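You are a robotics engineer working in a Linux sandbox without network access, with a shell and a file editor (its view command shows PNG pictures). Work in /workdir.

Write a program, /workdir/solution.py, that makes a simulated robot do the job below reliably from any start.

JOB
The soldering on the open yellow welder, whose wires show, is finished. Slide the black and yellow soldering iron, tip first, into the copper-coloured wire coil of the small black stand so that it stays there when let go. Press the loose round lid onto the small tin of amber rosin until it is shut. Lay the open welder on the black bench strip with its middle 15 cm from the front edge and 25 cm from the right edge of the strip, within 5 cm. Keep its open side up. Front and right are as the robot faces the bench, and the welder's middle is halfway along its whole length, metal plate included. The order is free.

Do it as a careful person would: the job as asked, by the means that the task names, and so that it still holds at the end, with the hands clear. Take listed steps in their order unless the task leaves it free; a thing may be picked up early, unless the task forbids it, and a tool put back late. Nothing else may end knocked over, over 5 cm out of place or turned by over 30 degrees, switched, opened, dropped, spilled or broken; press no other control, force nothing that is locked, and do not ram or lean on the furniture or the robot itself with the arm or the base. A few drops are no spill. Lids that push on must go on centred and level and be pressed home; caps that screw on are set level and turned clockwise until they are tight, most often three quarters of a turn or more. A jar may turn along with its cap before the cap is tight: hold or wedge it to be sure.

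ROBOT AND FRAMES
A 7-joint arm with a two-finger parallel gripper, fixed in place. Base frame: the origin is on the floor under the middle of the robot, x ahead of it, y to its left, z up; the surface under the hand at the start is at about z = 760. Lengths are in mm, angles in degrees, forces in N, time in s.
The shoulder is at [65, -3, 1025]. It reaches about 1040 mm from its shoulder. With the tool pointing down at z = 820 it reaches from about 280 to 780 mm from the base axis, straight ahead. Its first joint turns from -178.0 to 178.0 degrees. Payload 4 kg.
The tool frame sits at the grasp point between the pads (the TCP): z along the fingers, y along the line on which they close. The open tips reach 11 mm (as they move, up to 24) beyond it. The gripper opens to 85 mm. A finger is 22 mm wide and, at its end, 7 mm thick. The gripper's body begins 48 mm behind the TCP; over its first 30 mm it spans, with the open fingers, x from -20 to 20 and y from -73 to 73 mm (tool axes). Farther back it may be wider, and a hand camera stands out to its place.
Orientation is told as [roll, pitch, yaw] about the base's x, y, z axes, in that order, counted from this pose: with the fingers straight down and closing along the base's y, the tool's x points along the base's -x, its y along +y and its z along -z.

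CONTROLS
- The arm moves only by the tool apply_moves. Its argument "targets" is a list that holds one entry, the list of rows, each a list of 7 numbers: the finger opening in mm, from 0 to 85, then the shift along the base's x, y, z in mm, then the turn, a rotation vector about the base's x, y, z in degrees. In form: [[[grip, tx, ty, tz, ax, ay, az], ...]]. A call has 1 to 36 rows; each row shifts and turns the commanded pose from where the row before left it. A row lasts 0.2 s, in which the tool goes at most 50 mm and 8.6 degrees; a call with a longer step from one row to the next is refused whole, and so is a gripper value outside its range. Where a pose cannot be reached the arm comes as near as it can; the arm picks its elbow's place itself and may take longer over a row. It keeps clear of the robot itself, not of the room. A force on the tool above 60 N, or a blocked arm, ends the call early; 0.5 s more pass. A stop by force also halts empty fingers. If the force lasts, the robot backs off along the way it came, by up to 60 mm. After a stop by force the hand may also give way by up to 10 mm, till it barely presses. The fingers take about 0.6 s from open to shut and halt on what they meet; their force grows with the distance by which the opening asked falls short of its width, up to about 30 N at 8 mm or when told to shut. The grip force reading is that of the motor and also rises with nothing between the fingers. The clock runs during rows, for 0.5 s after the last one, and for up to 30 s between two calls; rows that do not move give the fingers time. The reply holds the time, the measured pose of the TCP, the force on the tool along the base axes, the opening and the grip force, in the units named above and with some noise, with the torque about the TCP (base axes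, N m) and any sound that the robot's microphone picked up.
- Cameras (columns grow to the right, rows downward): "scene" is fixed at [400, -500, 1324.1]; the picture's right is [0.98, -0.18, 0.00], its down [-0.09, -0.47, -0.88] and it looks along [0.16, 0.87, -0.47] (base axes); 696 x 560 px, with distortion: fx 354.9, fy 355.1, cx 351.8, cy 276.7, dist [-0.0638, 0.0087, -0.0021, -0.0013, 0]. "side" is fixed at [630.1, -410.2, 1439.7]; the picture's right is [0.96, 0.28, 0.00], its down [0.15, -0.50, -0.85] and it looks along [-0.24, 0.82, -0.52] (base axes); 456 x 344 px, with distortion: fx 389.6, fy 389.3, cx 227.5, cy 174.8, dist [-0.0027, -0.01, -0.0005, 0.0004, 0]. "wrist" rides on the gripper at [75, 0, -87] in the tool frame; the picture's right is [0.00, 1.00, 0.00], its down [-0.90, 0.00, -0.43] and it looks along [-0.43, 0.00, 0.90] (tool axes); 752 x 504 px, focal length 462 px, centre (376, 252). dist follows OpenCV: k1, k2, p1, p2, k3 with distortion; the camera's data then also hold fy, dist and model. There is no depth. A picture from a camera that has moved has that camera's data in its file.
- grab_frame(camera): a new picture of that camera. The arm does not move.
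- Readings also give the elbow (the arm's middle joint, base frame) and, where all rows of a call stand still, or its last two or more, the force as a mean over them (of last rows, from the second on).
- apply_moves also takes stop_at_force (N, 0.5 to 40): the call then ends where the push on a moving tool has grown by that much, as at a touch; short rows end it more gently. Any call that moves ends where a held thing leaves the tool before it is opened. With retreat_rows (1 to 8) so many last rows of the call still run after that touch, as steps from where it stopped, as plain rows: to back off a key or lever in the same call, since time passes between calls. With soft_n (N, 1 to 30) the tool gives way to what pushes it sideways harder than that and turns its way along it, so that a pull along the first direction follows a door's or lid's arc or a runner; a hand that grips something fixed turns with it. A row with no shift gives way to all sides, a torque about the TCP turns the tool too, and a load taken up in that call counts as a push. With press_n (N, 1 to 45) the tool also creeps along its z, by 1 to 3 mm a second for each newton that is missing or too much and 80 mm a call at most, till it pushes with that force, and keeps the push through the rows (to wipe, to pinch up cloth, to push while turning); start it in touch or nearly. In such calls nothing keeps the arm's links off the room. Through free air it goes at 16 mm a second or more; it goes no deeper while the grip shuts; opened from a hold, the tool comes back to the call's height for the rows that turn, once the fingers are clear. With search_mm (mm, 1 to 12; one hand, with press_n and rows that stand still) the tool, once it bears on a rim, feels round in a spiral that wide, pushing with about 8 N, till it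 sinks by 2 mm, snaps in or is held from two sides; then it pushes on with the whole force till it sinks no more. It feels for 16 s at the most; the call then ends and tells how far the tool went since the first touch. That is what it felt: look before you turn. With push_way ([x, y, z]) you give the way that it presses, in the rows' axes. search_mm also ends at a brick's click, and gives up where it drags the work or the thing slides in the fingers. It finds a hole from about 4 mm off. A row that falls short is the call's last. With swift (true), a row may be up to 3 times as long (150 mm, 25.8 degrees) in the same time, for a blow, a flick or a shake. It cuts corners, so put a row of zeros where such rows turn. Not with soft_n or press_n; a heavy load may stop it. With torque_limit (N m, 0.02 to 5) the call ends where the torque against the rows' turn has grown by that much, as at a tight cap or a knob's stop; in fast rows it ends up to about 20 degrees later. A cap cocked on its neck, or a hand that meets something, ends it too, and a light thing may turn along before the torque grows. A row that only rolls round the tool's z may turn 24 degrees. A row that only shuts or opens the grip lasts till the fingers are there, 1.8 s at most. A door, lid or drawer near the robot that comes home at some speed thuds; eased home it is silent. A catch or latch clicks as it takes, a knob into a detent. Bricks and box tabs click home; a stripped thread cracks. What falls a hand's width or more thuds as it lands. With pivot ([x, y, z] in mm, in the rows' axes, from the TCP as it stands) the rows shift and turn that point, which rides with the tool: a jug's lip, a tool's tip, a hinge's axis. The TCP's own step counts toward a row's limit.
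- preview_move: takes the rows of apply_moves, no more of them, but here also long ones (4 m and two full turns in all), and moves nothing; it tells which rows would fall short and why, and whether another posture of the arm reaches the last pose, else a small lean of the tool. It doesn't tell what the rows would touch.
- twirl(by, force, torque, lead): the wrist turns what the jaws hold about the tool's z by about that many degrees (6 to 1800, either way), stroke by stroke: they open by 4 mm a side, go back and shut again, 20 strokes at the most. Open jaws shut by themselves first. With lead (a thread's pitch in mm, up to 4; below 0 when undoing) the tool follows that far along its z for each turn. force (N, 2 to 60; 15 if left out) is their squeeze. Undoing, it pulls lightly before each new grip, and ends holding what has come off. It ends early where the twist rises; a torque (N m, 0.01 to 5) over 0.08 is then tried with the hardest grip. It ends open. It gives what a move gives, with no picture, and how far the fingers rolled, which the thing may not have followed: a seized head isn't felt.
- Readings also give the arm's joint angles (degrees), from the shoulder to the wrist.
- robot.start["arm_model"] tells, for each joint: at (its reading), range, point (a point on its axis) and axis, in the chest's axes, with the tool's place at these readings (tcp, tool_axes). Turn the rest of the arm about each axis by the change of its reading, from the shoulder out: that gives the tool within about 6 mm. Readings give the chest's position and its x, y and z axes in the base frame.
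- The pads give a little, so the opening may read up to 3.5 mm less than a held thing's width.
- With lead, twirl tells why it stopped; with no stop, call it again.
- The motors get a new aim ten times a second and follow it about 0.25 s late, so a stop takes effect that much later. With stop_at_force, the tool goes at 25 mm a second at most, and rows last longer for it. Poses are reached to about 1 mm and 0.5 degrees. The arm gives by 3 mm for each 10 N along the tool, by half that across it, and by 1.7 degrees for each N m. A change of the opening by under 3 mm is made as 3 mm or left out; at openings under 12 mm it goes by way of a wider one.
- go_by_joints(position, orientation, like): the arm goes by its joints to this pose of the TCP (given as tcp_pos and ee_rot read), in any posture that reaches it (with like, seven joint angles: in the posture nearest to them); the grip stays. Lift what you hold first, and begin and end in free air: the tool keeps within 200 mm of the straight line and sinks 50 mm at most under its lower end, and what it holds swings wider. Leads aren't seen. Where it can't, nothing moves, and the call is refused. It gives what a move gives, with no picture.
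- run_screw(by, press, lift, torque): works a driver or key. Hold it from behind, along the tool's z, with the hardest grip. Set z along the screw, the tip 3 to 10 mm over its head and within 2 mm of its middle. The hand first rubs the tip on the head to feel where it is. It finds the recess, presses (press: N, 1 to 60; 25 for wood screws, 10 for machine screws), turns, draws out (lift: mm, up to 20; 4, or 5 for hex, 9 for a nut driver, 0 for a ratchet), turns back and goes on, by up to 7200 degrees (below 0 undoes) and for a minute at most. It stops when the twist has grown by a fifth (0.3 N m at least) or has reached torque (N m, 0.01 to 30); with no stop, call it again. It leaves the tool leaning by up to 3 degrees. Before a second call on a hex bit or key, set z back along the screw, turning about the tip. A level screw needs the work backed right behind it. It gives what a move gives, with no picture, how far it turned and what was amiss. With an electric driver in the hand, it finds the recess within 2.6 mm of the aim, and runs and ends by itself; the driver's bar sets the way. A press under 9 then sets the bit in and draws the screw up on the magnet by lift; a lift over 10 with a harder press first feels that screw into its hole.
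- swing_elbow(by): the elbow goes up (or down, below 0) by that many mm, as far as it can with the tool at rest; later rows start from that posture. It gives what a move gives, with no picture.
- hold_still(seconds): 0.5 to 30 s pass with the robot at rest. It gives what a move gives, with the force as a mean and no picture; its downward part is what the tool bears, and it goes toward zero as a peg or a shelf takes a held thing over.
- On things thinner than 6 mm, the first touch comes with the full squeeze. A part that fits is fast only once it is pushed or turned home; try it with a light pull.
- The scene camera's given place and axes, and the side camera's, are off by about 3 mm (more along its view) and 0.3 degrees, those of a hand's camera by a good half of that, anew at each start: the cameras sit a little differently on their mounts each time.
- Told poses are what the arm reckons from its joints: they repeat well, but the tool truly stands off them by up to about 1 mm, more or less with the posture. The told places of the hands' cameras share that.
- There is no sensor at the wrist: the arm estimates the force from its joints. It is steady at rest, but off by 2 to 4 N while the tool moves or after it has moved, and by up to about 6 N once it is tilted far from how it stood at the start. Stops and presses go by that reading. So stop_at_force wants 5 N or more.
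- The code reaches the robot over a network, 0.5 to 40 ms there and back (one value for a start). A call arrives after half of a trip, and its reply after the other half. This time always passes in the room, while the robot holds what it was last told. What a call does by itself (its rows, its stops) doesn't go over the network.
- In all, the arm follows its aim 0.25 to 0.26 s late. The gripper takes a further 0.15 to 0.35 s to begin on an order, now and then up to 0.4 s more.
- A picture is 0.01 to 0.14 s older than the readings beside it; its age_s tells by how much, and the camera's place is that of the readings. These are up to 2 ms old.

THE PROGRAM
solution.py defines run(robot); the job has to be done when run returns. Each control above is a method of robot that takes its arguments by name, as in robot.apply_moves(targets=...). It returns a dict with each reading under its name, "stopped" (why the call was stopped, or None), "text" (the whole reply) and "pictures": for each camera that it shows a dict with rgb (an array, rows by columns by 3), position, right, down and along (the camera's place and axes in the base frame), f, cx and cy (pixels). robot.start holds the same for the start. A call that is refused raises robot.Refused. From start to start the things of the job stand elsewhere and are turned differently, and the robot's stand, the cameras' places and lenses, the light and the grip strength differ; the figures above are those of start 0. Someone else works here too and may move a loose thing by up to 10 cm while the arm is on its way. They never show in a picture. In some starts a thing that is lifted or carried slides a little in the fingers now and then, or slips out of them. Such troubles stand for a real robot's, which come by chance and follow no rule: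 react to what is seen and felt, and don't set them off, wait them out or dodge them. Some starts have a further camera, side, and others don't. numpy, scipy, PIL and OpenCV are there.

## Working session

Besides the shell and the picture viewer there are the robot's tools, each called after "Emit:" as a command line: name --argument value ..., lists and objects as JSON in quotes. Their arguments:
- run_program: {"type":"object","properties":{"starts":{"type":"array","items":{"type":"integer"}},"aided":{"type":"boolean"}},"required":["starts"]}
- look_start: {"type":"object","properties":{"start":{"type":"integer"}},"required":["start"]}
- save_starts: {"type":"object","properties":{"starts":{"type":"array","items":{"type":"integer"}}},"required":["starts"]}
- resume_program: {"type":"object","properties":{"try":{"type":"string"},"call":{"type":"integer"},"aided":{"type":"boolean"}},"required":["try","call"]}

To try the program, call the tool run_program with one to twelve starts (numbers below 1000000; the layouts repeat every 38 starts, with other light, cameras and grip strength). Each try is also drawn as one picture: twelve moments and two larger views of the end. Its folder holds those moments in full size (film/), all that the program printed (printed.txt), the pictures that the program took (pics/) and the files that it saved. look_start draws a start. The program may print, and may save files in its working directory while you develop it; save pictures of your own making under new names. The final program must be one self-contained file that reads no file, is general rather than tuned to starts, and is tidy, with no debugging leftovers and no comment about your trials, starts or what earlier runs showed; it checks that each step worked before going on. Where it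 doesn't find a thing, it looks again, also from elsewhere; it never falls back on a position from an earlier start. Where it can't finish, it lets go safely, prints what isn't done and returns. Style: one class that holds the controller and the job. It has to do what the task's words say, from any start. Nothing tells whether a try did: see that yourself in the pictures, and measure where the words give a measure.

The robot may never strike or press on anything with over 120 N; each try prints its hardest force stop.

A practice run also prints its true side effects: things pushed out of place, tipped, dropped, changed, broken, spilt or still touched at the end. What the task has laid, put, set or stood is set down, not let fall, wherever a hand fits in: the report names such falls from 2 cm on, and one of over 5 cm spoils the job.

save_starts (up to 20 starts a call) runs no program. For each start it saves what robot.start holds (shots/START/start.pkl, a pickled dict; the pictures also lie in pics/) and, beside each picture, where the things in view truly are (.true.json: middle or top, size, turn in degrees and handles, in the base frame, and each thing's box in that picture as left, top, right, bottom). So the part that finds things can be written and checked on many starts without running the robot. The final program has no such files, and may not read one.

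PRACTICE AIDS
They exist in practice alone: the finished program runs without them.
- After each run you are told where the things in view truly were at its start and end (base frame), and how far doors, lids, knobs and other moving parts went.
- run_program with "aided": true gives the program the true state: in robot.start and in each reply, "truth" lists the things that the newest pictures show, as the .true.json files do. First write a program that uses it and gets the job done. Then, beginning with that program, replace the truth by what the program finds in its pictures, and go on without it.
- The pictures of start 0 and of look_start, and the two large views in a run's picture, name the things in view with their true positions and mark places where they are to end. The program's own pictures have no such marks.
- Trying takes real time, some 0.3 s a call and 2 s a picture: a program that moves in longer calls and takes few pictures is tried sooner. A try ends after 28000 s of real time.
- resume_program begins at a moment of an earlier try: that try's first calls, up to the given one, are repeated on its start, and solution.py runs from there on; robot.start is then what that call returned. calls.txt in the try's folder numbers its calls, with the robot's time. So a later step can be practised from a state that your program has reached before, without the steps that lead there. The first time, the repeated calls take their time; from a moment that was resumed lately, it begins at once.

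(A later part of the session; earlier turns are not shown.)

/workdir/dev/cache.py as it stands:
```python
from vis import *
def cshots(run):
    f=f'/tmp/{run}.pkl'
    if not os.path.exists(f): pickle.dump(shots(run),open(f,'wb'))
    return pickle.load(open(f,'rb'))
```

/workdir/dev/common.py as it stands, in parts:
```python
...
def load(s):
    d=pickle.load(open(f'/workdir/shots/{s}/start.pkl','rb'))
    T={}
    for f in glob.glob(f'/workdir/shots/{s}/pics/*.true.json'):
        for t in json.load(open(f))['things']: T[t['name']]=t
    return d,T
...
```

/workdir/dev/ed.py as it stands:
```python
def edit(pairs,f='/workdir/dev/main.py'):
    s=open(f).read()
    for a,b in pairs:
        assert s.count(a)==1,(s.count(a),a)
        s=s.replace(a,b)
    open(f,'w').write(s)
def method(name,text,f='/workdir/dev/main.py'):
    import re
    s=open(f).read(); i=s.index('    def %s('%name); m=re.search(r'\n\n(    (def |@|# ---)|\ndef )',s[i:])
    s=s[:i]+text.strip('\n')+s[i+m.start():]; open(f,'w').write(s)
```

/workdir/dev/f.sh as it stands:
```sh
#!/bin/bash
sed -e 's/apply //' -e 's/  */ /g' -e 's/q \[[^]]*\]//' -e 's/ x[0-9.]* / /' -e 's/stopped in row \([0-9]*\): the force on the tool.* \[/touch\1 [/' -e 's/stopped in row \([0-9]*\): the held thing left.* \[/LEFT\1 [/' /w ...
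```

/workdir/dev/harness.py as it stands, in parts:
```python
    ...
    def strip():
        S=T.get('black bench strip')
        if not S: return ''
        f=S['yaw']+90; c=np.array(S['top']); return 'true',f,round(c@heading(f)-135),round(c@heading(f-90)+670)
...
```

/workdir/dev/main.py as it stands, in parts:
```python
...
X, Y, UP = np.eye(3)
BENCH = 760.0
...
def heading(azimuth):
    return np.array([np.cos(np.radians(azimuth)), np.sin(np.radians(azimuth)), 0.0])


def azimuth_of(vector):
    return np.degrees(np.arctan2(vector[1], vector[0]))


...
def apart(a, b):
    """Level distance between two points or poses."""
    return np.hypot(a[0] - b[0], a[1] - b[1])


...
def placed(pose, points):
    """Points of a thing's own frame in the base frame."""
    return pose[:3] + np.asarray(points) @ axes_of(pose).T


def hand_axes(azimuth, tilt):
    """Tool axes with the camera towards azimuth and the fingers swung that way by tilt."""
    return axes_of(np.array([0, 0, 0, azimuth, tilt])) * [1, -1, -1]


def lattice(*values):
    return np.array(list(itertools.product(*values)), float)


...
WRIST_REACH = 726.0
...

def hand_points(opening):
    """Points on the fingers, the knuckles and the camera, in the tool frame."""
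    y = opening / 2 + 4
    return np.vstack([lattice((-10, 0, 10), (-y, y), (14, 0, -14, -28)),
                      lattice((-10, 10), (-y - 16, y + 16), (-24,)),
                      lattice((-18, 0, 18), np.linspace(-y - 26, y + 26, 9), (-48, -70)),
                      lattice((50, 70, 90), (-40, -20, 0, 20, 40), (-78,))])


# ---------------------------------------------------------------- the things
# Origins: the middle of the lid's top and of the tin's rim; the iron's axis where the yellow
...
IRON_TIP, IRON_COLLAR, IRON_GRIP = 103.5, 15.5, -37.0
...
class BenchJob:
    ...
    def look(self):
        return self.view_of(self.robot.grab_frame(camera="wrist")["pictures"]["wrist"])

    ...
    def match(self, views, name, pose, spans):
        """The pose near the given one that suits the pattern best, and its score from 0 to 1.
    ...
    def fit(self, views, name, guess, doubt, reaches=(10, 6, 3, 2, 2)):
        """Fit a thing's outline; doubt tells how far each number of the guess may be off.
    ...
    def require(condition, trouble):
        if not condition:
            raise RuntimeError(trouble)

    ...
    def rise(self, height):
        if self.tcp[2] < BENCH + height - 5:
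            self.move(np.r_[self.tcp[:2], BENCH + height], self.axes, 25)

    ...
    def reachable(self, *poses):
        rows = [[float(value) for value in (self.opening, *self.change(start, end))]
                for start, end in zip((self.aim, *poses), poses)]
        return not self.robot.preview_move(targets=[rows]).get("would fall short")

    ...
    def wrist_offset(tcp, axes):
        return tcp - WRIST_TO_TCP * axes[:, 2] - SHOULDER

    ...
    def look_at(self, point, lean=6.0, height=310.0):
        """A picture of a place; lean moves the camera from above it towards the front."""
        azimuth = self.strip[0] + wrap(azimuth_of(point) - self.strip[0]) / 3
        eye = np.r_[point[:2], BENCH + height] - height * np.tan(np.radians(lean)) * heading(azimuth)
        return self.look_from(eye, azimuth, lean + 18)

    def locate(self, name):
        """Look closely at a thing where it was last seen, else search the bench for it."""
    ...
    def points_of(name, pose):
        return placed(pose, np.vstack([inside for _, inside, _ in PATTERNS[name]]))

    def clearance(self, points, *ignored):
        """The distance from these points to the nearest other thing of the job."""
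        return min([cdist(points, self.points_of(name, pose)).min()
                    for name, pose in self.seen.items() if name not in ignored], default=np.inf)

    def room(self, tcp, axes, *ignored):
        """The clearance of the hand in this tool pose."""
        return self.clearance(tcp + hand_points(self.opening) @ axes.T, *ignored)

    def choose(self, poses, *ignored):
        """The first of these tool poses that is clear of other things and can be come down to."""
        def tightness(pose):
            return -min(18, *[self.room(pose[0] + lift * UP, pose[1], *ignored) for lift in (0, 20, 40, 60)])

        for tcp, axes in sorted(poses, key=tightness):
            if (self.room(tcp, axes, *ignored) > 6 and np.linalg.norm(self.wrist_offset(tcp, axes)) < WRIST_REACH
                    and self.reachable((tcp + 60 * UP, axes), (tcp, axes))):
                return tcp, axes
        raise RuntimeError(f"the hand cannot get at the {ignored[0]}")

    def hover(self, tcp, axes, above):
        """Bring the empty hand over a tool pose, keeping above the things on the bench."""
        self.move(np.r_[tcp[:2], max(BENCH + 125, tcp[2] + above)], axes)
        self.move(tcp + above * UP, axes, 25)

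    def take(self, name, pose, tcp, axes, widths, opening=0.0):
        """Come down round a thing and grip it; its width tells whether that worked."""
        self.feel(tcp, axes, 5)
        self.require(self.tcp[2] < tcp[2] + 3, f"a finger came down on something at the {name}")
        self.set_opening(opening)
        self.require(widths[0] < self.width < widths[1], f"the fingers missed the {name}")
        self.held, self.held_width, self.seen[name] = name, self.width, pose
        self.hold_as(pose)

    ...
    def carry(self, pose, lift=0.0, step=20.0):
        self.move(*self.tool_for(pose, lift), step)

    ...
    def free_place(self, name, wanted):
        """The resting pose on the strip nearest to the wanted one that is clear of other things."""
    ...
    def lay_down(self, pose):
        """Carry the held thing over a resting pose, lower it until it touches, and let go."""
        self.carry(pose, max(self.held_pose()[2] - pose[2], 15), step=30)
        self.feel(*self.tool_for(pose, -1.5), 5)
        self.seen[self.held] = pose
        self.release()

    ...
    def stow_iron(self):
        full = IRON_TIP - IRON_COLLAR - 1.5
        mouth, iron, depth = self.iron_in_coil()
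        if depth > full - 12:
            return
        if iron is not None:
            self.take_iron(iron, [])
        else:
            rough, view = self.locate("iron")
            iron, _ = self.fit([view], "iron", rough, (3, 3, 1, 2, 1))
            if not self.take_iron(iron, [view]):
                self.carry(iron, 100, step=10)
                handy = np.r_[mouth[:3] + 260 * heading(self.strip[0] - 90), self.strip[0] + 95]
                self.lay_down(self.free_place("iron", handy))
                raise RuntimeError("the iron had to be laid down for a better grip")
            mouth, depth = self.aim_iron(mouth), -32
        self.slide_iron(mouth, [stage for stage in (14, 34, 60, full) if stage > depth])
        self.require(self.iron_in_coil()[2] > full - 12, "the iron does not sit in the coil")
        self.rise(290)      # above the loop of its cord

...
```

```bash
cd /workdir/dev; cat show.py | head -30; ./f.sh 023_start51 150 | sed -n '/DROP iron/,$p' | grep -v "look_from\|match iron.*-30. \]" | head -40; echo; ./f.sh 023_start57 170 | sed -n '/DROP lid/,$p' | grep -v "look_from\|match iron.*-30. \]" | head -12; ./f.sh 023_start57 150 | sed -n '/DROP iron/,$p' | grep -v "look_from\|match iron.*-30. \]" | head -36
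```

```text
from off import *
ims=[]
for a in sys.argv[3:]:
    r,k=a.split(':'); S=L(r)
    for i in k.split(','):
        im=bgr(S[int(i)]); cv2.putText(im,f"{r} {i} {S[int(i)]['tag'][-30:]}",(5,495),0,0.6,(0,255,0)); ims.append(im)
mont(ims,'../pics/a.png',int(sys.argv[1]),int(sys.argv[2]))
!! DROP iron [289.3 433. 888.1 44.6 -33.6]
170 232.1 slide_iron/feel/move [272.3 416. 918.1] F [ 1.2 0.9 -0.9] w 34.7 
171 233.4 slide_iron/feel/move [272.3 415.9 918. ] F [ 1.2 1. -1.1] w 0.0 
 match stand [348.1 490.3 836. 47.9 -35. ] 0.94 err [ 0.3 0.5 -0.3 0.9 0. ]
 iron_in_coil 0.0
 match iron [315.3 401.3 773. 67.7 1.6] 0.58 err [ 4. 0.1 -27.3 -1.3 -18.4]
 match iron [316.7 401.5 773. 65.2 1.6] 0.66 err [ 5.4 0.3 -27.3 -3.8 -18.4]
 fit iron [314.3 401.6 773.6 67.6 -0.7] 0.50 err [ 2.9 0.4 -26.7 -1.4 -20.7]
 preview row 1, 2 (row 1: joint 4 at its end (1 is at the shoulder); short by 62.0 mm and 15.0 degrees; no clear posture reaches the last pose from he
184 244.0 take_iron/hover/move [299.2 363.8 884.6] F [ 1.4 1.6 -0.3] w 48.3 
185 245.3 take_iron/hover/move [298.4 362.7 821.1] F [1.9 1.8 0.2] w 48.3 
 pic 41 _run_code/stow_iron/take_iron
 fit iron [314.2 401. 775.2 67.4 -1.4] 0.34 err [ 2.9 -0.3 -25.2 -1.6 -21.4]
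!! FAIL the iron has been moved
187 247.1 let_go/rise/move [298.8 362.7 859.7] F [ 1. 1.8 -2. ] w 48.3 
 match stand [347.6 490.5 836. 47.9 -35. ] 0.94 err [-0.2 0.6 -0.3 0.9 0. ]
 iron_in_coil 0.0
 match iron [309.6 402.4 773. 72.8 1.6] 0.58 err [ -1.8 1.2 -27.3 3.8 -18.4]
 fit iron [311. 402.1 774.1 70.4 4.6] 0.60 err [ -0.3 0.9 -26.2 1.4 -15.4]
 preview row 1, 2 (row 1: joint 4 at its end (1 is at the shoulder); short by 63.0 mm and 22.0 degrees; no clear posture reaches the last pose from he
198 256.8 take_iron/hover/move [296.6 362.6 884.8] F [ 2. 2. -0.9] w 48.3 
199 258.1 take_iron/hover/move [297.6 362.5 821.2] F [ 1.4 2. -1.1] w 48.3 
 pic 44 _run_code/stow_iron/take_iron
 fit iron [310.9 402.1 781.9 70.7 7.1] 0.54 err [ -0.5 0.9 -18.4 1.7 -12.9]
!! FAIL the iron has been moved
201 259.7 let_go/rise/move [298. 362.7 860.4] F [ 1.6 1.9 -2.6] w 48.3 
 match stand [347.6 490.3 836. 47.6 -35. ] 0.94 err [-0.1 0.5 -0.3 0.6 0. ]
 iron_in_coil 0.0
 match iron [314.8 399.8 773. 66. 1.6] 0.58 err [ 3.5 -1.5 -27.3 -3. -18.4]
 fit iron [313. 401.5 774.4 68.8 4.6] 0.58 err [ 1.7 0.2 -25.9 -0.2 -15.4]
 preview row 1, 2 (row 1: joint 4 at its end (1 is at the shoulder); short by 56.0 mm and 18.0 degrees; no clear posture reaches the last pose from he
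212 269.3 take_iron/hover/move [297.7 362.7 885. ] F [ 2. 2.4 -1.3] w 48.3 
213 270.6 take_iron/hover/move [297.7 362.4 821.1] F [ 0.6 1.2 -1.6] w 48.3 
 pic 47 _run_code/stow_iron/take_iron
 fit iron [312.7 401.4 777.9 69.1 3.8] 0.42 err [ 1.4 0.1 -22.4 0.1 -16.2]
!! FAIL the iron has been moved
215 272.3 let_go/rise/move [297.5 362.4 860.2] F [ 1. 2.3 -2.5] w 48.3 
 match stand [348.1 490.1 836. 47.7 -35. ] 0.94 err [ 0.3 0.2 -0.3 0.7 0. ]
 iron_in_coil 0.0
 match iron [309.9 403.1 773. 72.8 1.6] 0.59 err [ -1.4 1.8 -27.3 3.8 -18.4]

!! DROP lid [286.6 561.6 799.3 68. 12. ]
59 75.5 hook_lid/settle/move [285.8 559.7 809.1] F [ 0. -0.9 -1.7] w 78.7 
!! moved rosin tin [289.0, 567.0, 770.0] -30.0 -> [277.0, 573.0, 770.0] -30.0 0
60 77.4 hook_lid/settle/move [286.4 560.6 810.5] F [ 0.5 -1. 1.5] w 0.0 
!! moved rosin tin lid [276.0, 573.0, 783.0] -72.0 -> [277.0, 573.0, 780.0] -77.0 0
61 78.4 let_go/rise/move [286. 559.3 856.7] F [-0.2 -0.9 0.2] w 0.0  !! LEFT3 []
!! FAIL the arm met something
 match lid [277.7 575.5 768. -1.2 0. ] 0.84 err [ 0.7 2.5 -16. ]
 match lid [276.9 572.7 783.7 0. 0. ] 0.98 err [-0.1 -0.3 -0.3]
 fit lid [277.6 573.4 784.1 0. -1.4] 0.86 err [0.6 0.4 0.1]
 fit lid [277.6 573.5 784. 45. -1.1] 0.84 err [0.6 0.5 0. ]
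 fit lid [277.5 573.5 784.1 90. -0.9] 0.86 err [0.5 0.5 0.1]
!! DROP iron [230.6 426.8 928.6 43.2 -33.6]
104 140.0 aim_iron/carry/move [212.1 409.7 956.6] F [-0.2 -1. 0.2] w 35.0  !! None ['heard:thud']
105 141.1 aim_iron/carry/move [212. 409.7 956.6] F [-0.2 -1. 0.2] w 0.0 
 match stand [311.5 454.9 836. 43.3 -35. ] 1.00 err [-0. 0.9 -0.3 -0.7 0. ]
 iron_in_coil 0.0
 match iron [269.2 444.8 773. 138.8 1.6] 0.84 err [-0.4 1.1 0.1 -1.2 -0.4]
 match iron [268.9 444.9 773. 138.7 1.6] 0.86 err [-0.6 1.2 0.1 -1.3 -0.4]
 fit iron [268.7 445. 772.7 138.7 1.7] 0.95 err [-0.8 1.3 -0.2 -1.3 -0.3]
117 154.3 take_iron/hover/move [299.5 418. 883.6] F [-1.1 -1.4 -0.1] w 48.3 
!! moved iron stand [332.0, 474.0, 804.0] -45.0 -> [336.0, 482.0, 804.0] -45.0 0
118 155.6 take_iron/hover/move [299.1 418.4 821. ] F [-0.9 -2.6 -1.2] w 48.3 
 pic 29 _run_code/stow_iron/take_iron
 fit iron [268.2 444.4 775.3 138.9 3. ] 0.90 err [-1.3 0.6 2.4 -1.1 1. ]
120 158.0 take/feel/move [298.8 417.1 792.6] F [-0.8 -2. 1.3] w 48.3  !! touch8 []
121 159.5 take/feel/move [300.7 420. 791.3] F [0.4 0.3 8.6] w 50.2 
!! FAIL a finger came down on something at the iron
122 160.9 let_go/rise/move [299.2 417.1 855.3] F [ 0.4 -0.3 -1.6] w 48.3 
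 match stand [313.2 464.2 836. 43. -35. ] 0.99 err [ 1. 0.7 -0.3 1. 0. ]
 iron_in_coil 0.0
 match iron [269. 445.1 773. 138.8 1.6] 0.87 err [-0.5 1.4 0.1 -1.2 -0.4]
 fit iron [269. 444.7 772.7 138.7 1.7] 1.00 err [-0.6 1. -0.2 -1.3 -0.3]
132 175.8 take_iron/hover/move [300. 417. 885.4] F [-1. -1.6 -2.1] w 48.3 
133 177.1 take_iron/hover/move [299.1 417.5 822.4] F [-0.5 -0.4 0.2] w 48.3 
 pic 32 _run_code/stow_iron/take_iron
 fit iron [268.3 444.5 775.8 138.9 3.8] 0.93 err [-1.3 0.8 2.9 -1.1 1.8]
135 179.8 take/feel/move [300.7 418.2 792.5] F [-0.7 -2.5 1.6] w 48.3  !! touch9 []
136 181.3 take/feel/move [301.5 419.7 791.7] F [ 0.6 -2. 10.5] w 49.8 
!! FAIL a finger came down on something at the iron
137 182.7 let_go/rise/move [299. 417.7 855.3] F [-0.3 -1.2 0.1] w 48.3 
 match stand [312.9 466.7 836. 41.2 -35. ] 1.00 err [-0.3 1.2 -0.3 -0.8 0. ]
 iron_in_coil 0.0
 match iron [268.7 445.2 773. 138.7 1.6] 0.88 err [-0.9 1.5 0.1 -1.3 -0.4]
 fit iron [268.7 444.8 772.6 138.8 1.8] 0.99 err [-0.8 1.1 -0.3 -1.2 -0.2]
147 197.3 take_iron/hover/move [300.2 417.6 885.2] F [-0.6 -1.7 0. ] w 48.3 
148 198.7 take_iron/hover/move [299.9 418. 821.9] F [-1.5 -1. 0.8] w 48.3 
 pic 35 _run_code/stow_iron/take_iron
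```

```bash
cd /workdir/dev; python show.py 2 700 023_start51:40,41 023_start57:28,29
```

```text
(no output)
```

View /workdir/pics/a.png

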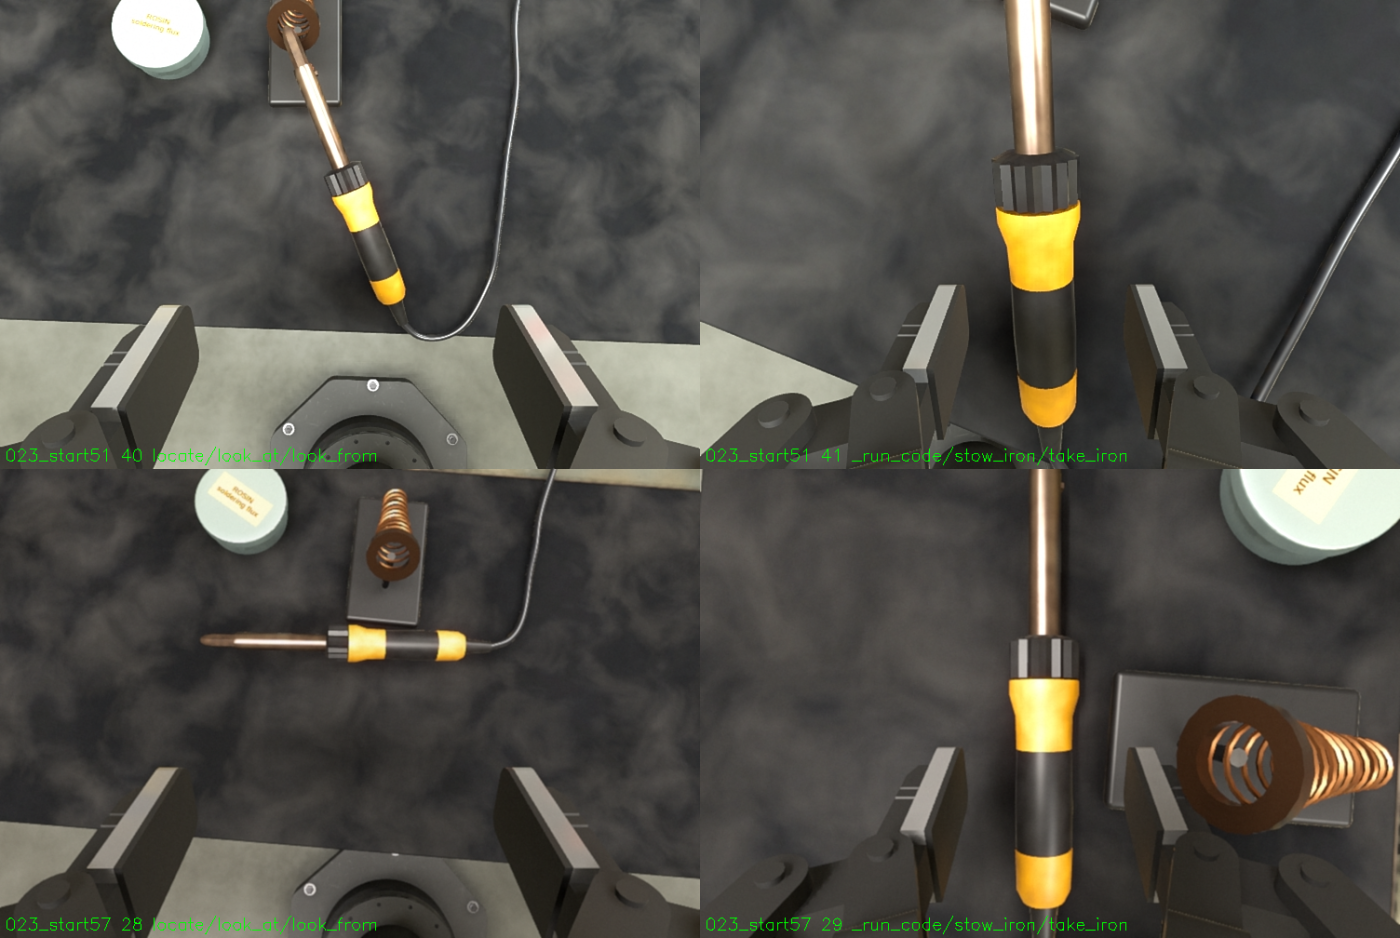

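```bash
cd /workdir/runs; grep -H "held thing left" 0{09,1*,2*}_*/log.txt 2>/dev/null | grep -v let_go | sed -e 's/\/log.txt:/ /' -e 's/apply //' -e 's/  */ /g' -e 's/q \[[^]]*\]//' -e 's/F \[[^]]*\]//' -e 's/!!.*//' | cut -c1-120; python - <<'EOF'
import json,glob
for f in sorted(glob.glob('/workdir/shots/*/pics/*.true.json'))[:30]:
    d=json.load(open(f)); d=d if isinstance(d,list) else d.get('things',d)
    for t in d:
        if t['name'] in('iron stand','soldering iron','iron stand coil'): print({k:v for k,v in t.items() if k!='box'})
    if any(t['name']=='iron stand' for t in d): break
EOF
```

```text
009_start5 172 207.9 aim_iron/carry/move [493.2 267.3 814.6]  w 0.0  
015_start11 73 105.5 x3.0 aim_iron/carry/move [229. 416.5 963. ]  w 0.0  
015_start16 72 99.9 x2.7 aim_iron/carry/move [477.6 277.2 899. ]  w 0.0  
018_start24 36 49.4 x1.2 view_from/carry/move [190.6 406.1 884.3]  w 0.0  
018_start28 82 107.4 x3.0 aim_iron/carry/move [458.2 231.5 813. ]  w 0.0  
021_start37 90 126.7 x2.8 aim_iron/carry/move [477.6 349.9 907.5]  w 0.0  
021_start37 107 156.1 x2.7 aim_iron/carry/move [463.9 349.4 946.8]  w 0.0  
021_start37 123 183.1 x2.7 aim_iron/carry/move [460.1 342.4 880.6]  w 0.0  
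021_start37 180 276.6 x2.6 aim_iron/carry/move [485.4 355.6 812.9]  w 0.0  
022_start39 60 81.7 x1.3 shut_tin/put_lid_on/move [ 92.2 614.3 806.8]  w 53.6  
022_start41 80 116.5 x2.6 aim_iron/carry/move [416.3 55.7 961.2]  w 0.0  
022_start41 99 143.7 x2.5 aim_iron/carry/move [451.6 23. 957.7]  w 0.0  
022_start41 116 175.7 x2.7 aim_iron/carry/move [425.3 63.9 960.4]  w 0.0  
023_start52 77 108.0 x2.2 aim_iron/carry/move [475.4 280.7 921.4]  w 0.0  
023_start52 137 206.2 x2.1 aim_iron/carry/move [478.7 287.4 871.6]  w 0.0  
023_start52 152 234.5 x2.1 aim_iron/carry/move [476.4 264.2 812.8]  w 0.0  
023_start52 168 264.2 x2.2 aim_iron/carry/move [477.5 264.2 812.6]  w 0.0  
023_start53 35 46.4 x0.9 view_from/carry/move [122.9 572.8 821. ]  w 0.0  
023_start54 35 50.4 x0.9 view_from/carry/move [130. 438.2 816.8]  w 3.2  
023_start54 202 271.5 x7.7 aim_iron/carry/move [470.6 301.1 939.1]  w 0.0  
023_start56 35 45.4 x0.8 view_from/carry/move [ 64.3 569.3 818.3]  w 14.4  
023_start56 146 192.6 x2.2 aim_iron/carry/move [409.9 276.1 889.9]  w 0.0  
{'name': 'soldering iron', 'centre': [462.0, 290.0, 773.0], 'size': [26.0, 26.0, 202.0], 'yaw': 54.0, 'tilt': 92, 'foot_top_z': [755.0, 792.0]}
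{'name': 'iron stand coil', 'top': [318.0, 530.0, 795.0], 'size': [12.0, 12.0], 'yaw': -136.0}
{'name': 'iron stand', 'centre': [297.0, 509.0, 804.0], 'size': [56.0, 97.0, 89.0], 'yaw': -45.0, 'tilt': 0, 'foot_top_z': [760.0, 849.0]}
```

```bash
cd /workdir/dev; grep -h -B0 -A1 "match iron.*773.*1.6\]" ../runs/0{18,22}_*/log.txt | grep "fit iron" | sed 's/.*\] \([01]\.[0-9]*\) err.*/\1/' | sort | head -8 | tr '\n' ' '
cat > p31.py <<'EOF'
from ed import *
edit([("widths, opening=0.0):","widths, opening=0.0, slack=3.0):"),
("self.require(self.tcp[2] < tcp[2] + 3, f\"a finger","self.require(self.tcp[2] < tcp[2] + slack, f\"a finger"),
])
method('take_iron','''
    def measure_iron(self):
        """The pose of the loose iron, and its pictures. After a fall it may lean on something."""
        rough, view = self.locate("iron")
        iron, share = self.fit([view], "iron", rough, (3, 3, 1, 2, 1))
        if share > 0.78:
            return iron, [view]
        views = [view, self.look_at(rough, -20)]
        guess, _ = max((self.match(views, "iron", np.r_[rough[:2], BENCH + height, rough[3], slope], (9, 9, 6, 6, 5))
                        for height, slope in ((13, 2), (27, 11), (40, 20), (22, -10), (40, -21))),
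                       key=lambda found: found[1])
        return self.fit(views, "iron", guess, (3, 3, 3, 2, 3))[0], views

    def take_iron(self, iron, views):
        """Grip the handle. Tells whether the grip is full and lets the camera see the tip."""
        poses, flat = [], abs(iron[4]) < 8
        for turn, slant in ((0, 54.5), (0, 25), (0, 0), (180, 0), (180, 25)):
            axes = hand_axes(iron[3] + turn, min(slant + (-iron[4] if turn else iron[4]), 60))
            lowest = 24 * abs(axes[2, 2]) + 11 * abs(axes[2, 0])
            tcp = placed(iron, [IRON_GRIP - (0 if slant > 50 else 4), 0, 10])
            poses.append((np.r_[tcp[:2], max(tcp[2], BENCH + lowest)], axes))
        self.opening = 48 if self.clearance(poses[0][0][None], "iron") > 90 else 32
        tcp, axes = self.choose(poses, "iron")
        self.hover(tcp, axes, 35)
        found, share = self.fit(views + [self.look()], "iron", iron, (3, 3, 1, 2, 1))
        self.require(share > (0.64 if views else 0.35) and apart(found, iron) < 6, "the iron has been moved")
        self.take("iron", found, tcp + np.r_[found[:2] - iron[:2], 0], axes, (16, 26), slack=12)
        return axes is poses[0][1] and flat and self.tcp[2] < tcp[2] + 3

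    def lay_iron_ready(self, iron, mouth):
        """Draw the held iron away from the stand and lay it where it can be gripped well."""
        clear = iron + np.r_[30 * heading(azimuth_of(iron - mouth)), 0, 0]
        self.carry(clear, 3, step=6)
        self.carry(clear, 100, step=10)
        handy = np.r_[mouth[:3] + 260 * heading(self.strip[0] - 90), self.strip[0] + 95]
        self.lay_down(self.free_place("iron", handy))
''')
edit([('''            rough, view = self.locate("iron")
            iron, _ = self.fit([view], "iron", rough, (3, 3, 1, 2, 1))
            if not self.take_iron(iron, [view]):
                self.carry(iron, 100, step=10)
                handy = np.r_[mouth[:3] + 260 * heading(self.strip[0] - 90), self.strip[0] + 95]
                self.lay_down(self.free_place("iron", handy))
''','''            iron, views = self.measure_iron()
            if not self.take_iron(iron, views):
                self.lay_iron_ready(iron, mouth)
''')])
EOF
PYTHONPATH=. python p31.py
cat > tw_iron.py <<'EOF'

def _tweak(job,P):
    job.shut_tin=lambda:None
    job.lay_welder=lambda:None
    job.rise(300)
EOF
cat main.py harness.py tw_iron.py > ../solution.py; sed -n 168,174p ../runs/023_start51/calls.txt | cut -c1-150;  sed -n 103,108p ../runs/023_start57/calls.txt | cut -c1-150
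```

```text
0.73 0.87 0.89 0.93 0.98 0.98 0.98 0.99 168 229.7 s apply_moves
169 231.0 s apply_moves
170 232.1 s apply_moves
171 233.4 s apply_moves
172 234.9 s apply_moves
173 236.3 s go_by_joints
174 237.0 s apply_moves
103 140.0 s apply_moves
104 141.1 s apply_moves
105 142.7 s apply_moves
106 144.1 s go_by_joints
107 144.8 s apply_moves
108 144.8 s grab_frame
```

Emit:
resume_program --try "023_start51" --call 172 --aided true

```text
start 51: the program ran to its end; ended at 1065 s after 535 calls; force stops 0; side effects: none; picture: runs/024_start51/film.png
truly, at the start (base frame, mm): soldering iron middle [532.0, 290.0, 773.0], turned 54.0 degrees; iron stand coil top [389.0, 530.0, 795.0], turned -136.0 degrees; rosin tin middle [296.0, 579.0, 770.0], turned -12.0 degrees; open welder middle [717.0, 330.0, 786.0], turned -34.0 degrees; black bench strip top [258.0, 527.0, 760.0], turned -45.0 degrees; rosin tin lid middle [127.0, 580.0, 764.0], turned -45.0 degrees; iron stand middle [367.0, 509.0, 804.0], turned -45.0 degrees; heater plate middle [393.0, 664.0, 771.0], turned -47.0 degrees
truly, at the end (base frame, mm): soldering iron middle [312.0, 403.0, 801.0], turned -21.0 degrees; iron stand coil top [388.0, 533.0, 795.0], turned -133.0 degrees; rosin tin middle [295.0, 586.0, 770.0], turned -13.0 degrees; open welder middle [717.0, 330.0, 786.0], turned -34.0 degrees; black bench strip top [258.0, 527.0, 760.0], turned -45.0 degrees; rosin tin lid middle [295.0, 586.0, 779.0], turned -59.0 degrees; heater plate middle [393.0, 664.0, 771.0], turned -47.0 degrees; iron stand middle [368.0, 511.0, 804.0], turned -42.0 degrees; short screw middle [159.0, 880.0, 762.0], turned 65.0 degrees; housing cover middle [345.0, 881.0, 773.0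], turned -37.0 degrees; heater plate middle [454.0, 700.0, 771.0], turned -45.0 degrees; housing cover middle [179.0, 949.0, 808.0], turned -41.0 degrees
truly, parts that move: pliers handle turns from 0 (shut) to 28 (open) degrees: 0 at the start, 0 to 0 on the way, 0 at the end; driver socket switch turns from -12 (shut) to 12 (open) degrees: 12 at the start, 12 to 12 on the way, 12 at the end; iron socket switch turns from -12 (shut) to 12 (open) degrees: -12 at the start, -12 to -12 on the way, -12 at the end
Setback: the iron was not found.
Setback: the iron was not found.
Setback: the iron was not found.
Setback: the iron was not found.
Setback: the iron was not found.
Setback: the iron was not found.
Setback: the iron was not found.
Setback: the iron was not found.
Setback: the iron was not found.
Setback: the iron was not found.
Setback: the iron was not found.
Setback: the iron was not found.
Setback: the iron was not found.
Not done: the soldering iron is not in its stand.
t 1064.6 calls 535 pics 178 cpu 139
```

Emit:
resume_program --try "023_start57" --call 105 --aided true

```text
start 57: the program ran to its end; ended at 439 s after 215 calls; force stops 2, the hardest at 60 N; side effects: none; picture: runs/025_start57/film.png
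truly, at the start (base frame, mm): soldering iron middle [497.0, 255.0, 773.0], turned 54.0 degrees; iron stand coil top [354.0, 495.0, 795.0], turned -136.0 degrees; rosin tin middle [289.0, 567.0, 770.0], turned -30.0 degrees; open welder middle [681.0, 294.0, 786.0], turned -34.0 degrees; black bench strip top [223.0, 492.0, 760.0], turned -45.0 degrees; stripped cord end middle [726.0, 206.0, 763.0], turned 162.0 degrees; short screw middle [520.0, 442.0, 762.0], turned -25.0 degrees; iron stand middle [332.0, 474.0, 804.0], turned -45.0 degrees; cord tail middle [781.0, 197.0, 766.0]; solder wire middle [696.0, 396.0, 761.0], turned -45.0 degrees; housing screw middle [649.0, 441.0, 762.0], turned 85.0 degrees; short screw middle [620.0, 467.0, 762.0], turned -49.0 degrees
truly, at the end (base frame, mm): soldering iron middle [252.0, 441.0, 773.0], turned 62.0 degrees; iron stand coil top [362.0, 503.0, 795.0], turned -137.0 degrees; rosin tin middle [290.0, 568.0, 770.0], turned -29.0 degrees; open welder middle [681.0, 294.0, 786.0], turned -34.0 degrees; black bench strip top [223.0, 492.0, 760.0], turned -45.0 degrees; iron stand middle [340.0, 482.0, 804.0], turned -46.0 degrees; rosin tin lid middle [290.0, 568.0, 779.0], turned -56.0 degrees; heater plate middle [358.0, 629.0, 771.0], turned -47.0 degrees; long-nose pliers middle [552.0, 529.0, 766.0], turned 10.0 degrees; pliers handle middle [523.0, 551.0, 766.0], turned to 0.0 degrees (shut 0.0, open 28.0); heater plate middle [419.0, 665.0, 771.0], turned -45.0 degrees; heater plate middle [438.0, 742.0, 771.0], turned -43.0 degrees; heater plate middle [505.0, 776.0, 771.0], turned -42.0 degrees; iron cord middle [658.0, 592.0, 1012.0]; housing cover middle [310.0, 846.0, 773.0], turned -37.0 degrees
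truly, parts that move: pliers handle turns from 0 (shut) to 28 (open) degrees: 0 at the start, 0 to 0 on the way, 0 at the end; iron socket switch turns from -12 (shut) to 12 (open) degrees: -12 at the start, -12 to -12 on the way, -12 at the end
Setback: a finger came down on something at the iron.
Setback: the arm met something.
Setback: the arm met something.
Setback: a finger came down on something at the iron.
Setback: a finger came down on something at the iron.
Setback: a finger came down on something at the iron.
Setback: a finger came down on something at the iron.
Setback: a finger came down on something at the iron.
Setback: a finger came down on something at the iron.
Setback: a finger came down on something at the iron.
Setback: a finger came down on something at the iron.
Setback: a finger came down on something at the iron.
Setback: a finger came down on something at the iron.
Not done: the soldering iron is not in its stand.
t 438.7 calls 215 pics 46 cpu 17
```

```bash
cd /workdir/dev; ./f.sh 024_start51 150 | grep -v "look_from\|match iron.*-30. \]" | head -40; echo;  ./f.sh 025_start57 190 | grep -v "look_from\|match iron.*-30. \]" | head -64
```

```text
1 236.9 _tweak/rise/move [ 271.8 415.4 1060.7] F [ 2. 1.4 -0.6] w 85.3 
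 find_strip [ 45.2 406.5 697.5] 136.69320330722206 ('true', 45.0, 420, 480)
 match lid [292.2 586.8 768. -0.6 0. ] 0.71 err [ -2.8 0.8 -15. ]
 match tin [716.8 286.2 780. -6.5 0. ] 0.31 err [ 421.8 -299.8 0. ]
 match iron [303.8 402.6 773. 75. 1.6] 0.32 err [ -7.5 1.3 -27.3 6. -18.4]
 match stand [344.1 491.2 836. 47.4 -35. ] 0.88 err [-3.7 1.3 -0.3 0.4 0. ]
 match welder [710.8 331.8 786. 325.9 0. ] 0.55 err [-6.2 1.8 0. -0.1 0. ]
 find_strip [ 45. 409.5 697.5] 322.6029196130589 ('true', 45.0, 420, 480)
 calibrate [1.3 1.6 1. ]
 match lid [293.5 585.9 768. 3.8 0. ] 0.74 err [ -1.5 -0.1 -15. ]
 match tin [722.3 287.4 780. -0.9 0. ] 0.46 err [ 427.3 -298.6 0. ]
 match iron [301.2 403.4 773. 78.6 1.6] 0.22 err [-10.2 2.1 -27.3 9.6 -18.4]
 match stand [346.4 490.4 836. 47.5 -35. ] 0.86 err [-1.4 0.6 -0.3 0.5 0. ]
 match welder [660.1 304. 786. 311. 0. ] 0.17 err [-56.9 -26. 0. -15. 0. ]
 match stand [347.5 490.8 836. 47.5 -35. ] 0.95 err [-0.2 0.9 -0.3 0.5 0. ]
 iron_in_coil 0.0
 match lid [293.6 585.8 768. 2.8 0. ] 0.73 err [ -1.4 -0.2 -15. ]
 match tin [721.9 285.9 780. 0.5 0. ] 0.45 err [ 426.9 -300.1 0. ]
 match iron [301. 403.3 773. 78.3 1.6] 0.23 err [-10.3 2.1 -27.3 9.3 -18.4]
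 match stand [346.3 490.4 836. 47.7 -35. ] 0.85 err [-1.5 0.6 -0.3 0.7 0. ]
 match welder [658.8 294.8 786. 318.3 0. ] 0.20 err [-58.2 -35.2 0. -7.7 0. ]
 match lid [296.6 590.2 768. -3.1 0. ] 0.67 err [ 1.6 4.2 -15. ]
 match tin [745.4 15. 780. 2.9 0. ] 0.45 err [ 450.4 -571. 0. ]
 match iron [314.7 400.1 773. 67.2 1.6] 0.39 err [ 3.4 -1.1 -27.3 -1.8 -18.4]
 match stand [346.9 491.2 836. 47.1 -35. ] 0.73 err [-0.9 1.3 -0.3 0.1 0. ]
 match welder [712.8 330.9 786. 325.9 0. ] 0.51 err [-4.2 0.9 0. -0.1 0. ]
 match lid [293.6 588. 768. -0.1 0. ] 0.79 err [ -1.4 2. -15. ]
 match tin [806.4 527.9 780. 3.7 0. ] 0.36 err [511.4 -58.1 0. ]
 match iron [872. 277.3 773. 325.7 1.6] 0.29 err [ 560.7 -124. -27.3 -103.3 -18.4]
 match stand [346.7 490.7 836. 46.8 -35. ] 0.89 err [-1.1 0.9 -0.3 -0.2 0. ]
 match welder [713.7 331.5 786. 326.1 0. ] 0.61 err [-3.3 1.5 0. 0.1 0. ]
 match stand [347.5 490.6 836. 48.2 -35. ] 0.95 err [-0.3 0.7 -0.3 1.2 0. ]
 iron_in_coil 0.0
 match lid [293.5 585.7 768. 4.6 0. ] 0.74 err [ -1.5 -0.3 -15. ]
 match tin [722.9 287. 780. -0.2 0. ] 0.47 err [ 427.9 -299. 0. ]
 match iron [301.2 403.5 773. 78.3 1.6] 0.22 err [-10.2 2.3 -27.3 9.3 -18.4]
 match stand [346.4 490.3 836. 47.4 -35. ] 0.86 err [-1.4 0.5 -0.3 0.4 0. ]
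 match welder [658.7 294.5 786. 318.1 0. ] 0.20 err [-58.3 -35.5 0. -7.9 0. ]
 match lid [296.2 591.1 768. 2.1 0. ] 0.65 err [ 1.2 5.1 -15. ]
 match tin [744.8 15.3 780. 5.2 0. ] 0.44 err [ 449.8 -570.7 0. ]

1 143.8 _tweak/rise/move [ 211.9 409.4 1060.1] F [-1.4 -2. -1.7] w 85.1 
 find_strip [ 44.8 358.5 649.5] 127.9046389755367 ('true', 45.0, 371, 480)
 match lid [290. 572.3 768. -6.6 0. ] 0.65 err [ 0. 4.3 -15. ]
 match tin [684.1 251.9 780. -6.9 0. ] 0.29 err [ 394.1 -316.1 0. ]
 match iron [252.1 442.6 773. 151.3 1.6] 0.77 err [-1.7 2.5 0.1 -0.7 -0.4]
 match stand [310.1 456.1 836. 45. -35. ] 0.91 err [-1.5 2.1 -0.3 1. 0. ]
 match welder [677.9 297.9 786. 325.9 0. ] 0.58 err [-3.1 3.9 0. -0.1 0. ]
 find_strip [ 45. 361.5 649.5] 274.26404910582204 ('true', 45.0, 371, 480)
 calibrate [-0.8 2. 1. ]
 match lid [290.6 568.2 768. -1. 0. ] 0.68 err [ 0.6 0.2 -15. ]
 match tin [685.6 253.5 780. -0.3 0. ] 0.46 err [ 395.6 -314.5 0. ]
 match iron [252.9 440.8 773. 151.5 1.6] 0.72 err [-0.9 0.7 0.1 -0.5 -0.4]
 match stand [310.2 454.3 836. 43.7 -35. ] 0.81 err [-1.4 0.3 -0.3 -0.3 0. ]
 match welder [342.9 555.7 786. 226.5 0. ] 0.25 err [-338.1 261.7 0. -99.5 0. ]
 match stand [311.1 454.4 836. 43.6 -35. ] 1.00 err [-0.5 0.4 -0.3 -0.4 0. ]
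 iron_in_coil 0.0
 match iron [253.2 441. 773. 151.3 1.6] 0.88 err [-0.5 1. 0.1 -0.7 -0.4]
 fit iron [253.3 440.7 772.3 151.4 1.6] 0.96 err [-0.5 0.7 -0.6 -0.6 -0.4]
36 193.9 take_iron/hover/move [289.4 420.7 884.5] F [-0.2 -1.6 0.8] w 31.9 
37 195.2 take_iron/hover/move [289.4 421.6 828.8] F [-0.4 -5.1 15.2] w 31.9 
 pic 11 _run_code/stow_iron/take_iron
 fit iron [253.4 440.2 773.4 151.4 1.9] 0.91 err [-0.4 0.2 0.5 -0.6 -0.1]
39 196.5 take/feel/move [289.5 421.6 828. ] F [ 1.2 0.2 -1.5] w 31.9  !! touch2 []
40 197.8 take/feel/move [289.6 422.1 828.2] F [ 0.5 -1.1 -1. ] w 31.9  !! touch4 []
!! FAIL a finger came down on something at the iron
41 198.9 let_go/rise/move [289.9 422.1 859.6] F [-0.3 -0.5 -1.1] w 31.9 
!! moved iron stand [333.0, 475.0, 804.0] -45.0 -> [335.0, 478.0, 804.0] -45.0 0
 match stand [314. 458.7 836. 43.8 -35. ] 1.00 err [-0.6 0.6 -0.3 -0.2 0. ]
 iron_in_coil 0.0
 match iron [253.3 441.1 773. 151.4 1.6] 0.88 err [-0.5 1. 0.1 -0.6 -0.4]
 fit iron [253.2 440.8 772.2 151.4 1.5] 0.98 err [-0.5 0.7 -0.7 -0.6 -0.5]
51 215.2 take_iron/hover/move [289.1 420.9 884.2] F [-0.3 -1.1 -0.8] w 31.5 
52 216.6 take_iron/hover/move [289. 421.7 827.8] F [ 0.2 -3.2 0.6] w 31.5  !! touch4 []
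!! FAIL the arm met something
53 217.7 let_go/rise/move [289. 421.9 860.8] F [-0.2 -2.7 -2.7] w 31.5 
 match stand [313.1 458.8 836. 43.2 -35. ] 0.99 err [ 0.3 0. -0.3 0.2 0. ]
 iron_in_coil 0.0
 match iron [253.9 440.8 773. 151.3 1.6] 0.88 err [ 0.1 0.7 0.1 -0.7 -0.4]
 fit iron [253.3 440.8 772.2 151.5 1.6] 0.97 err [-0.5 0.7 -0.7 -0.5 -0.4]
63 233.9 take_iron/hover/move [290. 421.9 884.3] F [ 0.3 -0.6 -0.4] w 31.5 
64 235.3 take_iron/hover/move [288.7 421.5 827.2] F [-1.1 -2.2 0.6] w 31.5  !! touch4 []
!! FAIL the arm met something
65 236.4 let_go/rise/move [289.2 421.6 860.8] F [ 0.9 -0.7 0. ] w 31.5 
 match stand [313.4 459.3 836. 43.4 -35. ] 1.00 err [ 0.6 0.5 -0.3 0.4 0. ]
 iron_in_coil 0.0
 match iron [253.8 440.8 773. 151.3 1.6] 0.88 err [-0. 0.7 0.1 -0.7 -0.4]
 fit iron [253.5 440.6 772.3 151.4 1.4] 0.98 err [-0.3 0.6 -0.6 -0.6 -0.6]
75 252.2 take_iron/hover/move [289. 421.4 884.1] F [-0.4 -1.4 -1.8] w 32.3 
76 253.5 take_iron/hover/move [288.8 421. 820.7] F [ 0.1 -0.9 -2.6] w 32.3 
 pic 18 _run_code/stow_iron/take_iron
 fit iron [253.6 440.5 772.3 151.4 1.9] 0.98 err [-0.1 0.5 -0.6 -0.6 -0.1]
78 255.1 take/feel/move [288.6 421.3 810.6] F [-0.9 -1.3 -1.7] w 32.3  !! touch4 []
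!! moved iron stand [335.0, 479.0, 804.0] -46.0 -> [337.0, 481.0, 804.0] -46.0 0
79 256.7 take/feel/move [289.2 421.4 808.5] F [-0.3 -1.2 -2.3] w 32.3  !! touch5 []
!! FAIL a finger came down on something at the iron
80 258.0 let_go/rise/move [289.6 421. 860.7] F [ 1.2 -1.5 -1.1] w 32.3 
 match stand [316.1 461.2 836. 43.2 -35. ] 1.00 err [ 0.3 0.4 -0.3 0.2 0. ]
 iron_in_coil 0.0
 match iron [253.3 441. 773. 151.4 1.6] 0.89 err [-0.4 1. 0.1 -0.6 -0.4]
 fit iron [253.3 440.7 772.3 151.4 1.4] 0.96 err [-0.5 0.7 -0.6 -0.6 -0.6]
90 271.9 take_iron/hover/move [289.5 421.6 884.9] F [-0.8 -1.8 -0.9] w 32.7 
91 273.2 take_iron/hover/move [289.7 421.1 821.7] F [-1.4 -1.1 -0.3] w 32.7 
 pic 21 _run_code/stow_iron/take_iron
 fit iron [253.5 440.5 772. 151.3 2.4] 0.95 err [-0.2 0.4 -0.9 -0.7 0.4]
```

```bash
cd /workdir/dev; cat off.py; cat > p32.py <<'EOF'
from ed import *
s=open('main.py').read()
i=s.index('def hand_points'); j=s.index('# ---------------------------------------------------------------- the things')
s=s[:i]+'''def hand_boxes(opening):
    """Opposite corners of boxes round pad, finger link, knuckle, wrist and camera (tool frame, y > 0)."""
    y = opening / 2
    return [((-11, y, -26), (11, y + 7, 20)), ((-13, y, -48), (13, y + 31, -21 - y / 4)),
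            ((-20, 0, -95), (20, 63 + y / 4, -48)), ((-40, 0, -250), (40, 45, -90)),
            ((40, 0, -110), (92, 42, -78))]


'''+s[j:]
open('main.py','w').write(s)
method('clearance','''
    def others(self, ignored):
        """Points on the things of the job that are not ignored, and one at the robot's foot."""
        return np.vstack([np.zeros(3), *[self.points_of(name, pose)
                                         for name, pose in self.seen.items() if name not in ignored]])

    def clearance(self, points, *ignored):
        """The distance from these points to the nearest other thing."""
        return cdist(points, self.others(ignored)).min()
''')
method('room','''
    def room(self, tcp, axes, *ignored):
        """The clearance of the hand in this tool pose and on the way down to it."""
        points = (self.others(ignored) - tcp - lattice((0,), (0,), range(0, 90, 10))[:, None]) @ axes
        points[..., 1] = np.abs(points[..., 1])
        return min(np.linalg.norm(points - np.clip(points, *box), axis=-1).min() for box in hand_boxes(self.opening))
''')
method('choose','''
    def choose(self, poses, *ignored):
        """The first of these tool poses that is clear of other things and can be come down to."""
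        for tcp, axes in sorted(poses, key=lambda pose: -min(self.room(*pose, *ignored), 15)):
            if (self.room(tcp, axes, *ignored) > 3 and np.linalg.norm(self.wrist_offset(tcp, axes)) < WRIST_REACH
                    and self.reachable((tcp + 60 * UP, axes), (tcp, axes))):
                return tcp, axes
        raise RuntimeError(f"the hand cannot get at the {ignored[0]}")
''')
EOF
PYTHONPATH=. python p32.py; ls ../shots | tr '\n' ' '
```

```text
import sys,time,importlib
from cache import *
import main as M
class FR: start=dict(tcp_pos=[0,0,0],ee_rot=[0,0,0],gripper_width=85,stopped=None,**{'joint angles':[0]*7})
J=M.BenchJob(FR)
def V(s):
    J.tcp,J.axes=s['p'],s['R']; v=J.view_of(s['pic']); v['rgb']=s['pic']['rgb']; return v
def tpose(T,n):
    if n=='lid': t=T['rosin tin lid']; return np.r_[np.add(t['centre'],[0,0,4]),0,0]
    if n in('tin','rim'): t=T['rosin tin']; return np.r_[np.add(t['centre'],[0,0,10]),0,0]
    if n=='iron':
        t=T['soldering iron']; p=np.r_[t['centre'],t['yaw']+90,t['tilt']-90]; p[:3]=M.placed(p,[-2,0,0]); return p
    if n=='stand':
        t=T['iron stand coil']; p=np.r_[t['top'],t['yaw']+180,-35]; p[:3]=M.placed(p,[-72,0,0]); return p
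    t=T['open welder']; return np.r_[t['centre'],t['yaw'],0]
def err(p,T,n):
    d=p-tpose(T,n); d[3]=M.wrap(d[3]); return d.round(1)
runs=sorted(r for r in os.listdir('../runs') if r[:3] in('005','006'))
def L(run):
    S=pickle.load(open(f'/workdir/runs/{run}/shots.pkl','rb'))
    for s in S: s['pic']['rgb']=cv2.imdecode(s['pic']['rgb'],1); s['pic']['position']=s['pic']['position']+s['R']@s['shift']
    return S
def bgr(s): return s['pic']['rgb'][...,::-1].copy()
0 1 10 11 12 13 14 15 16 17 18 19 2 20 21 22 23 24 25 26 27 28 29 3 30 31 32 33 34 35 36 37 4 5 6 7 8 9 
```

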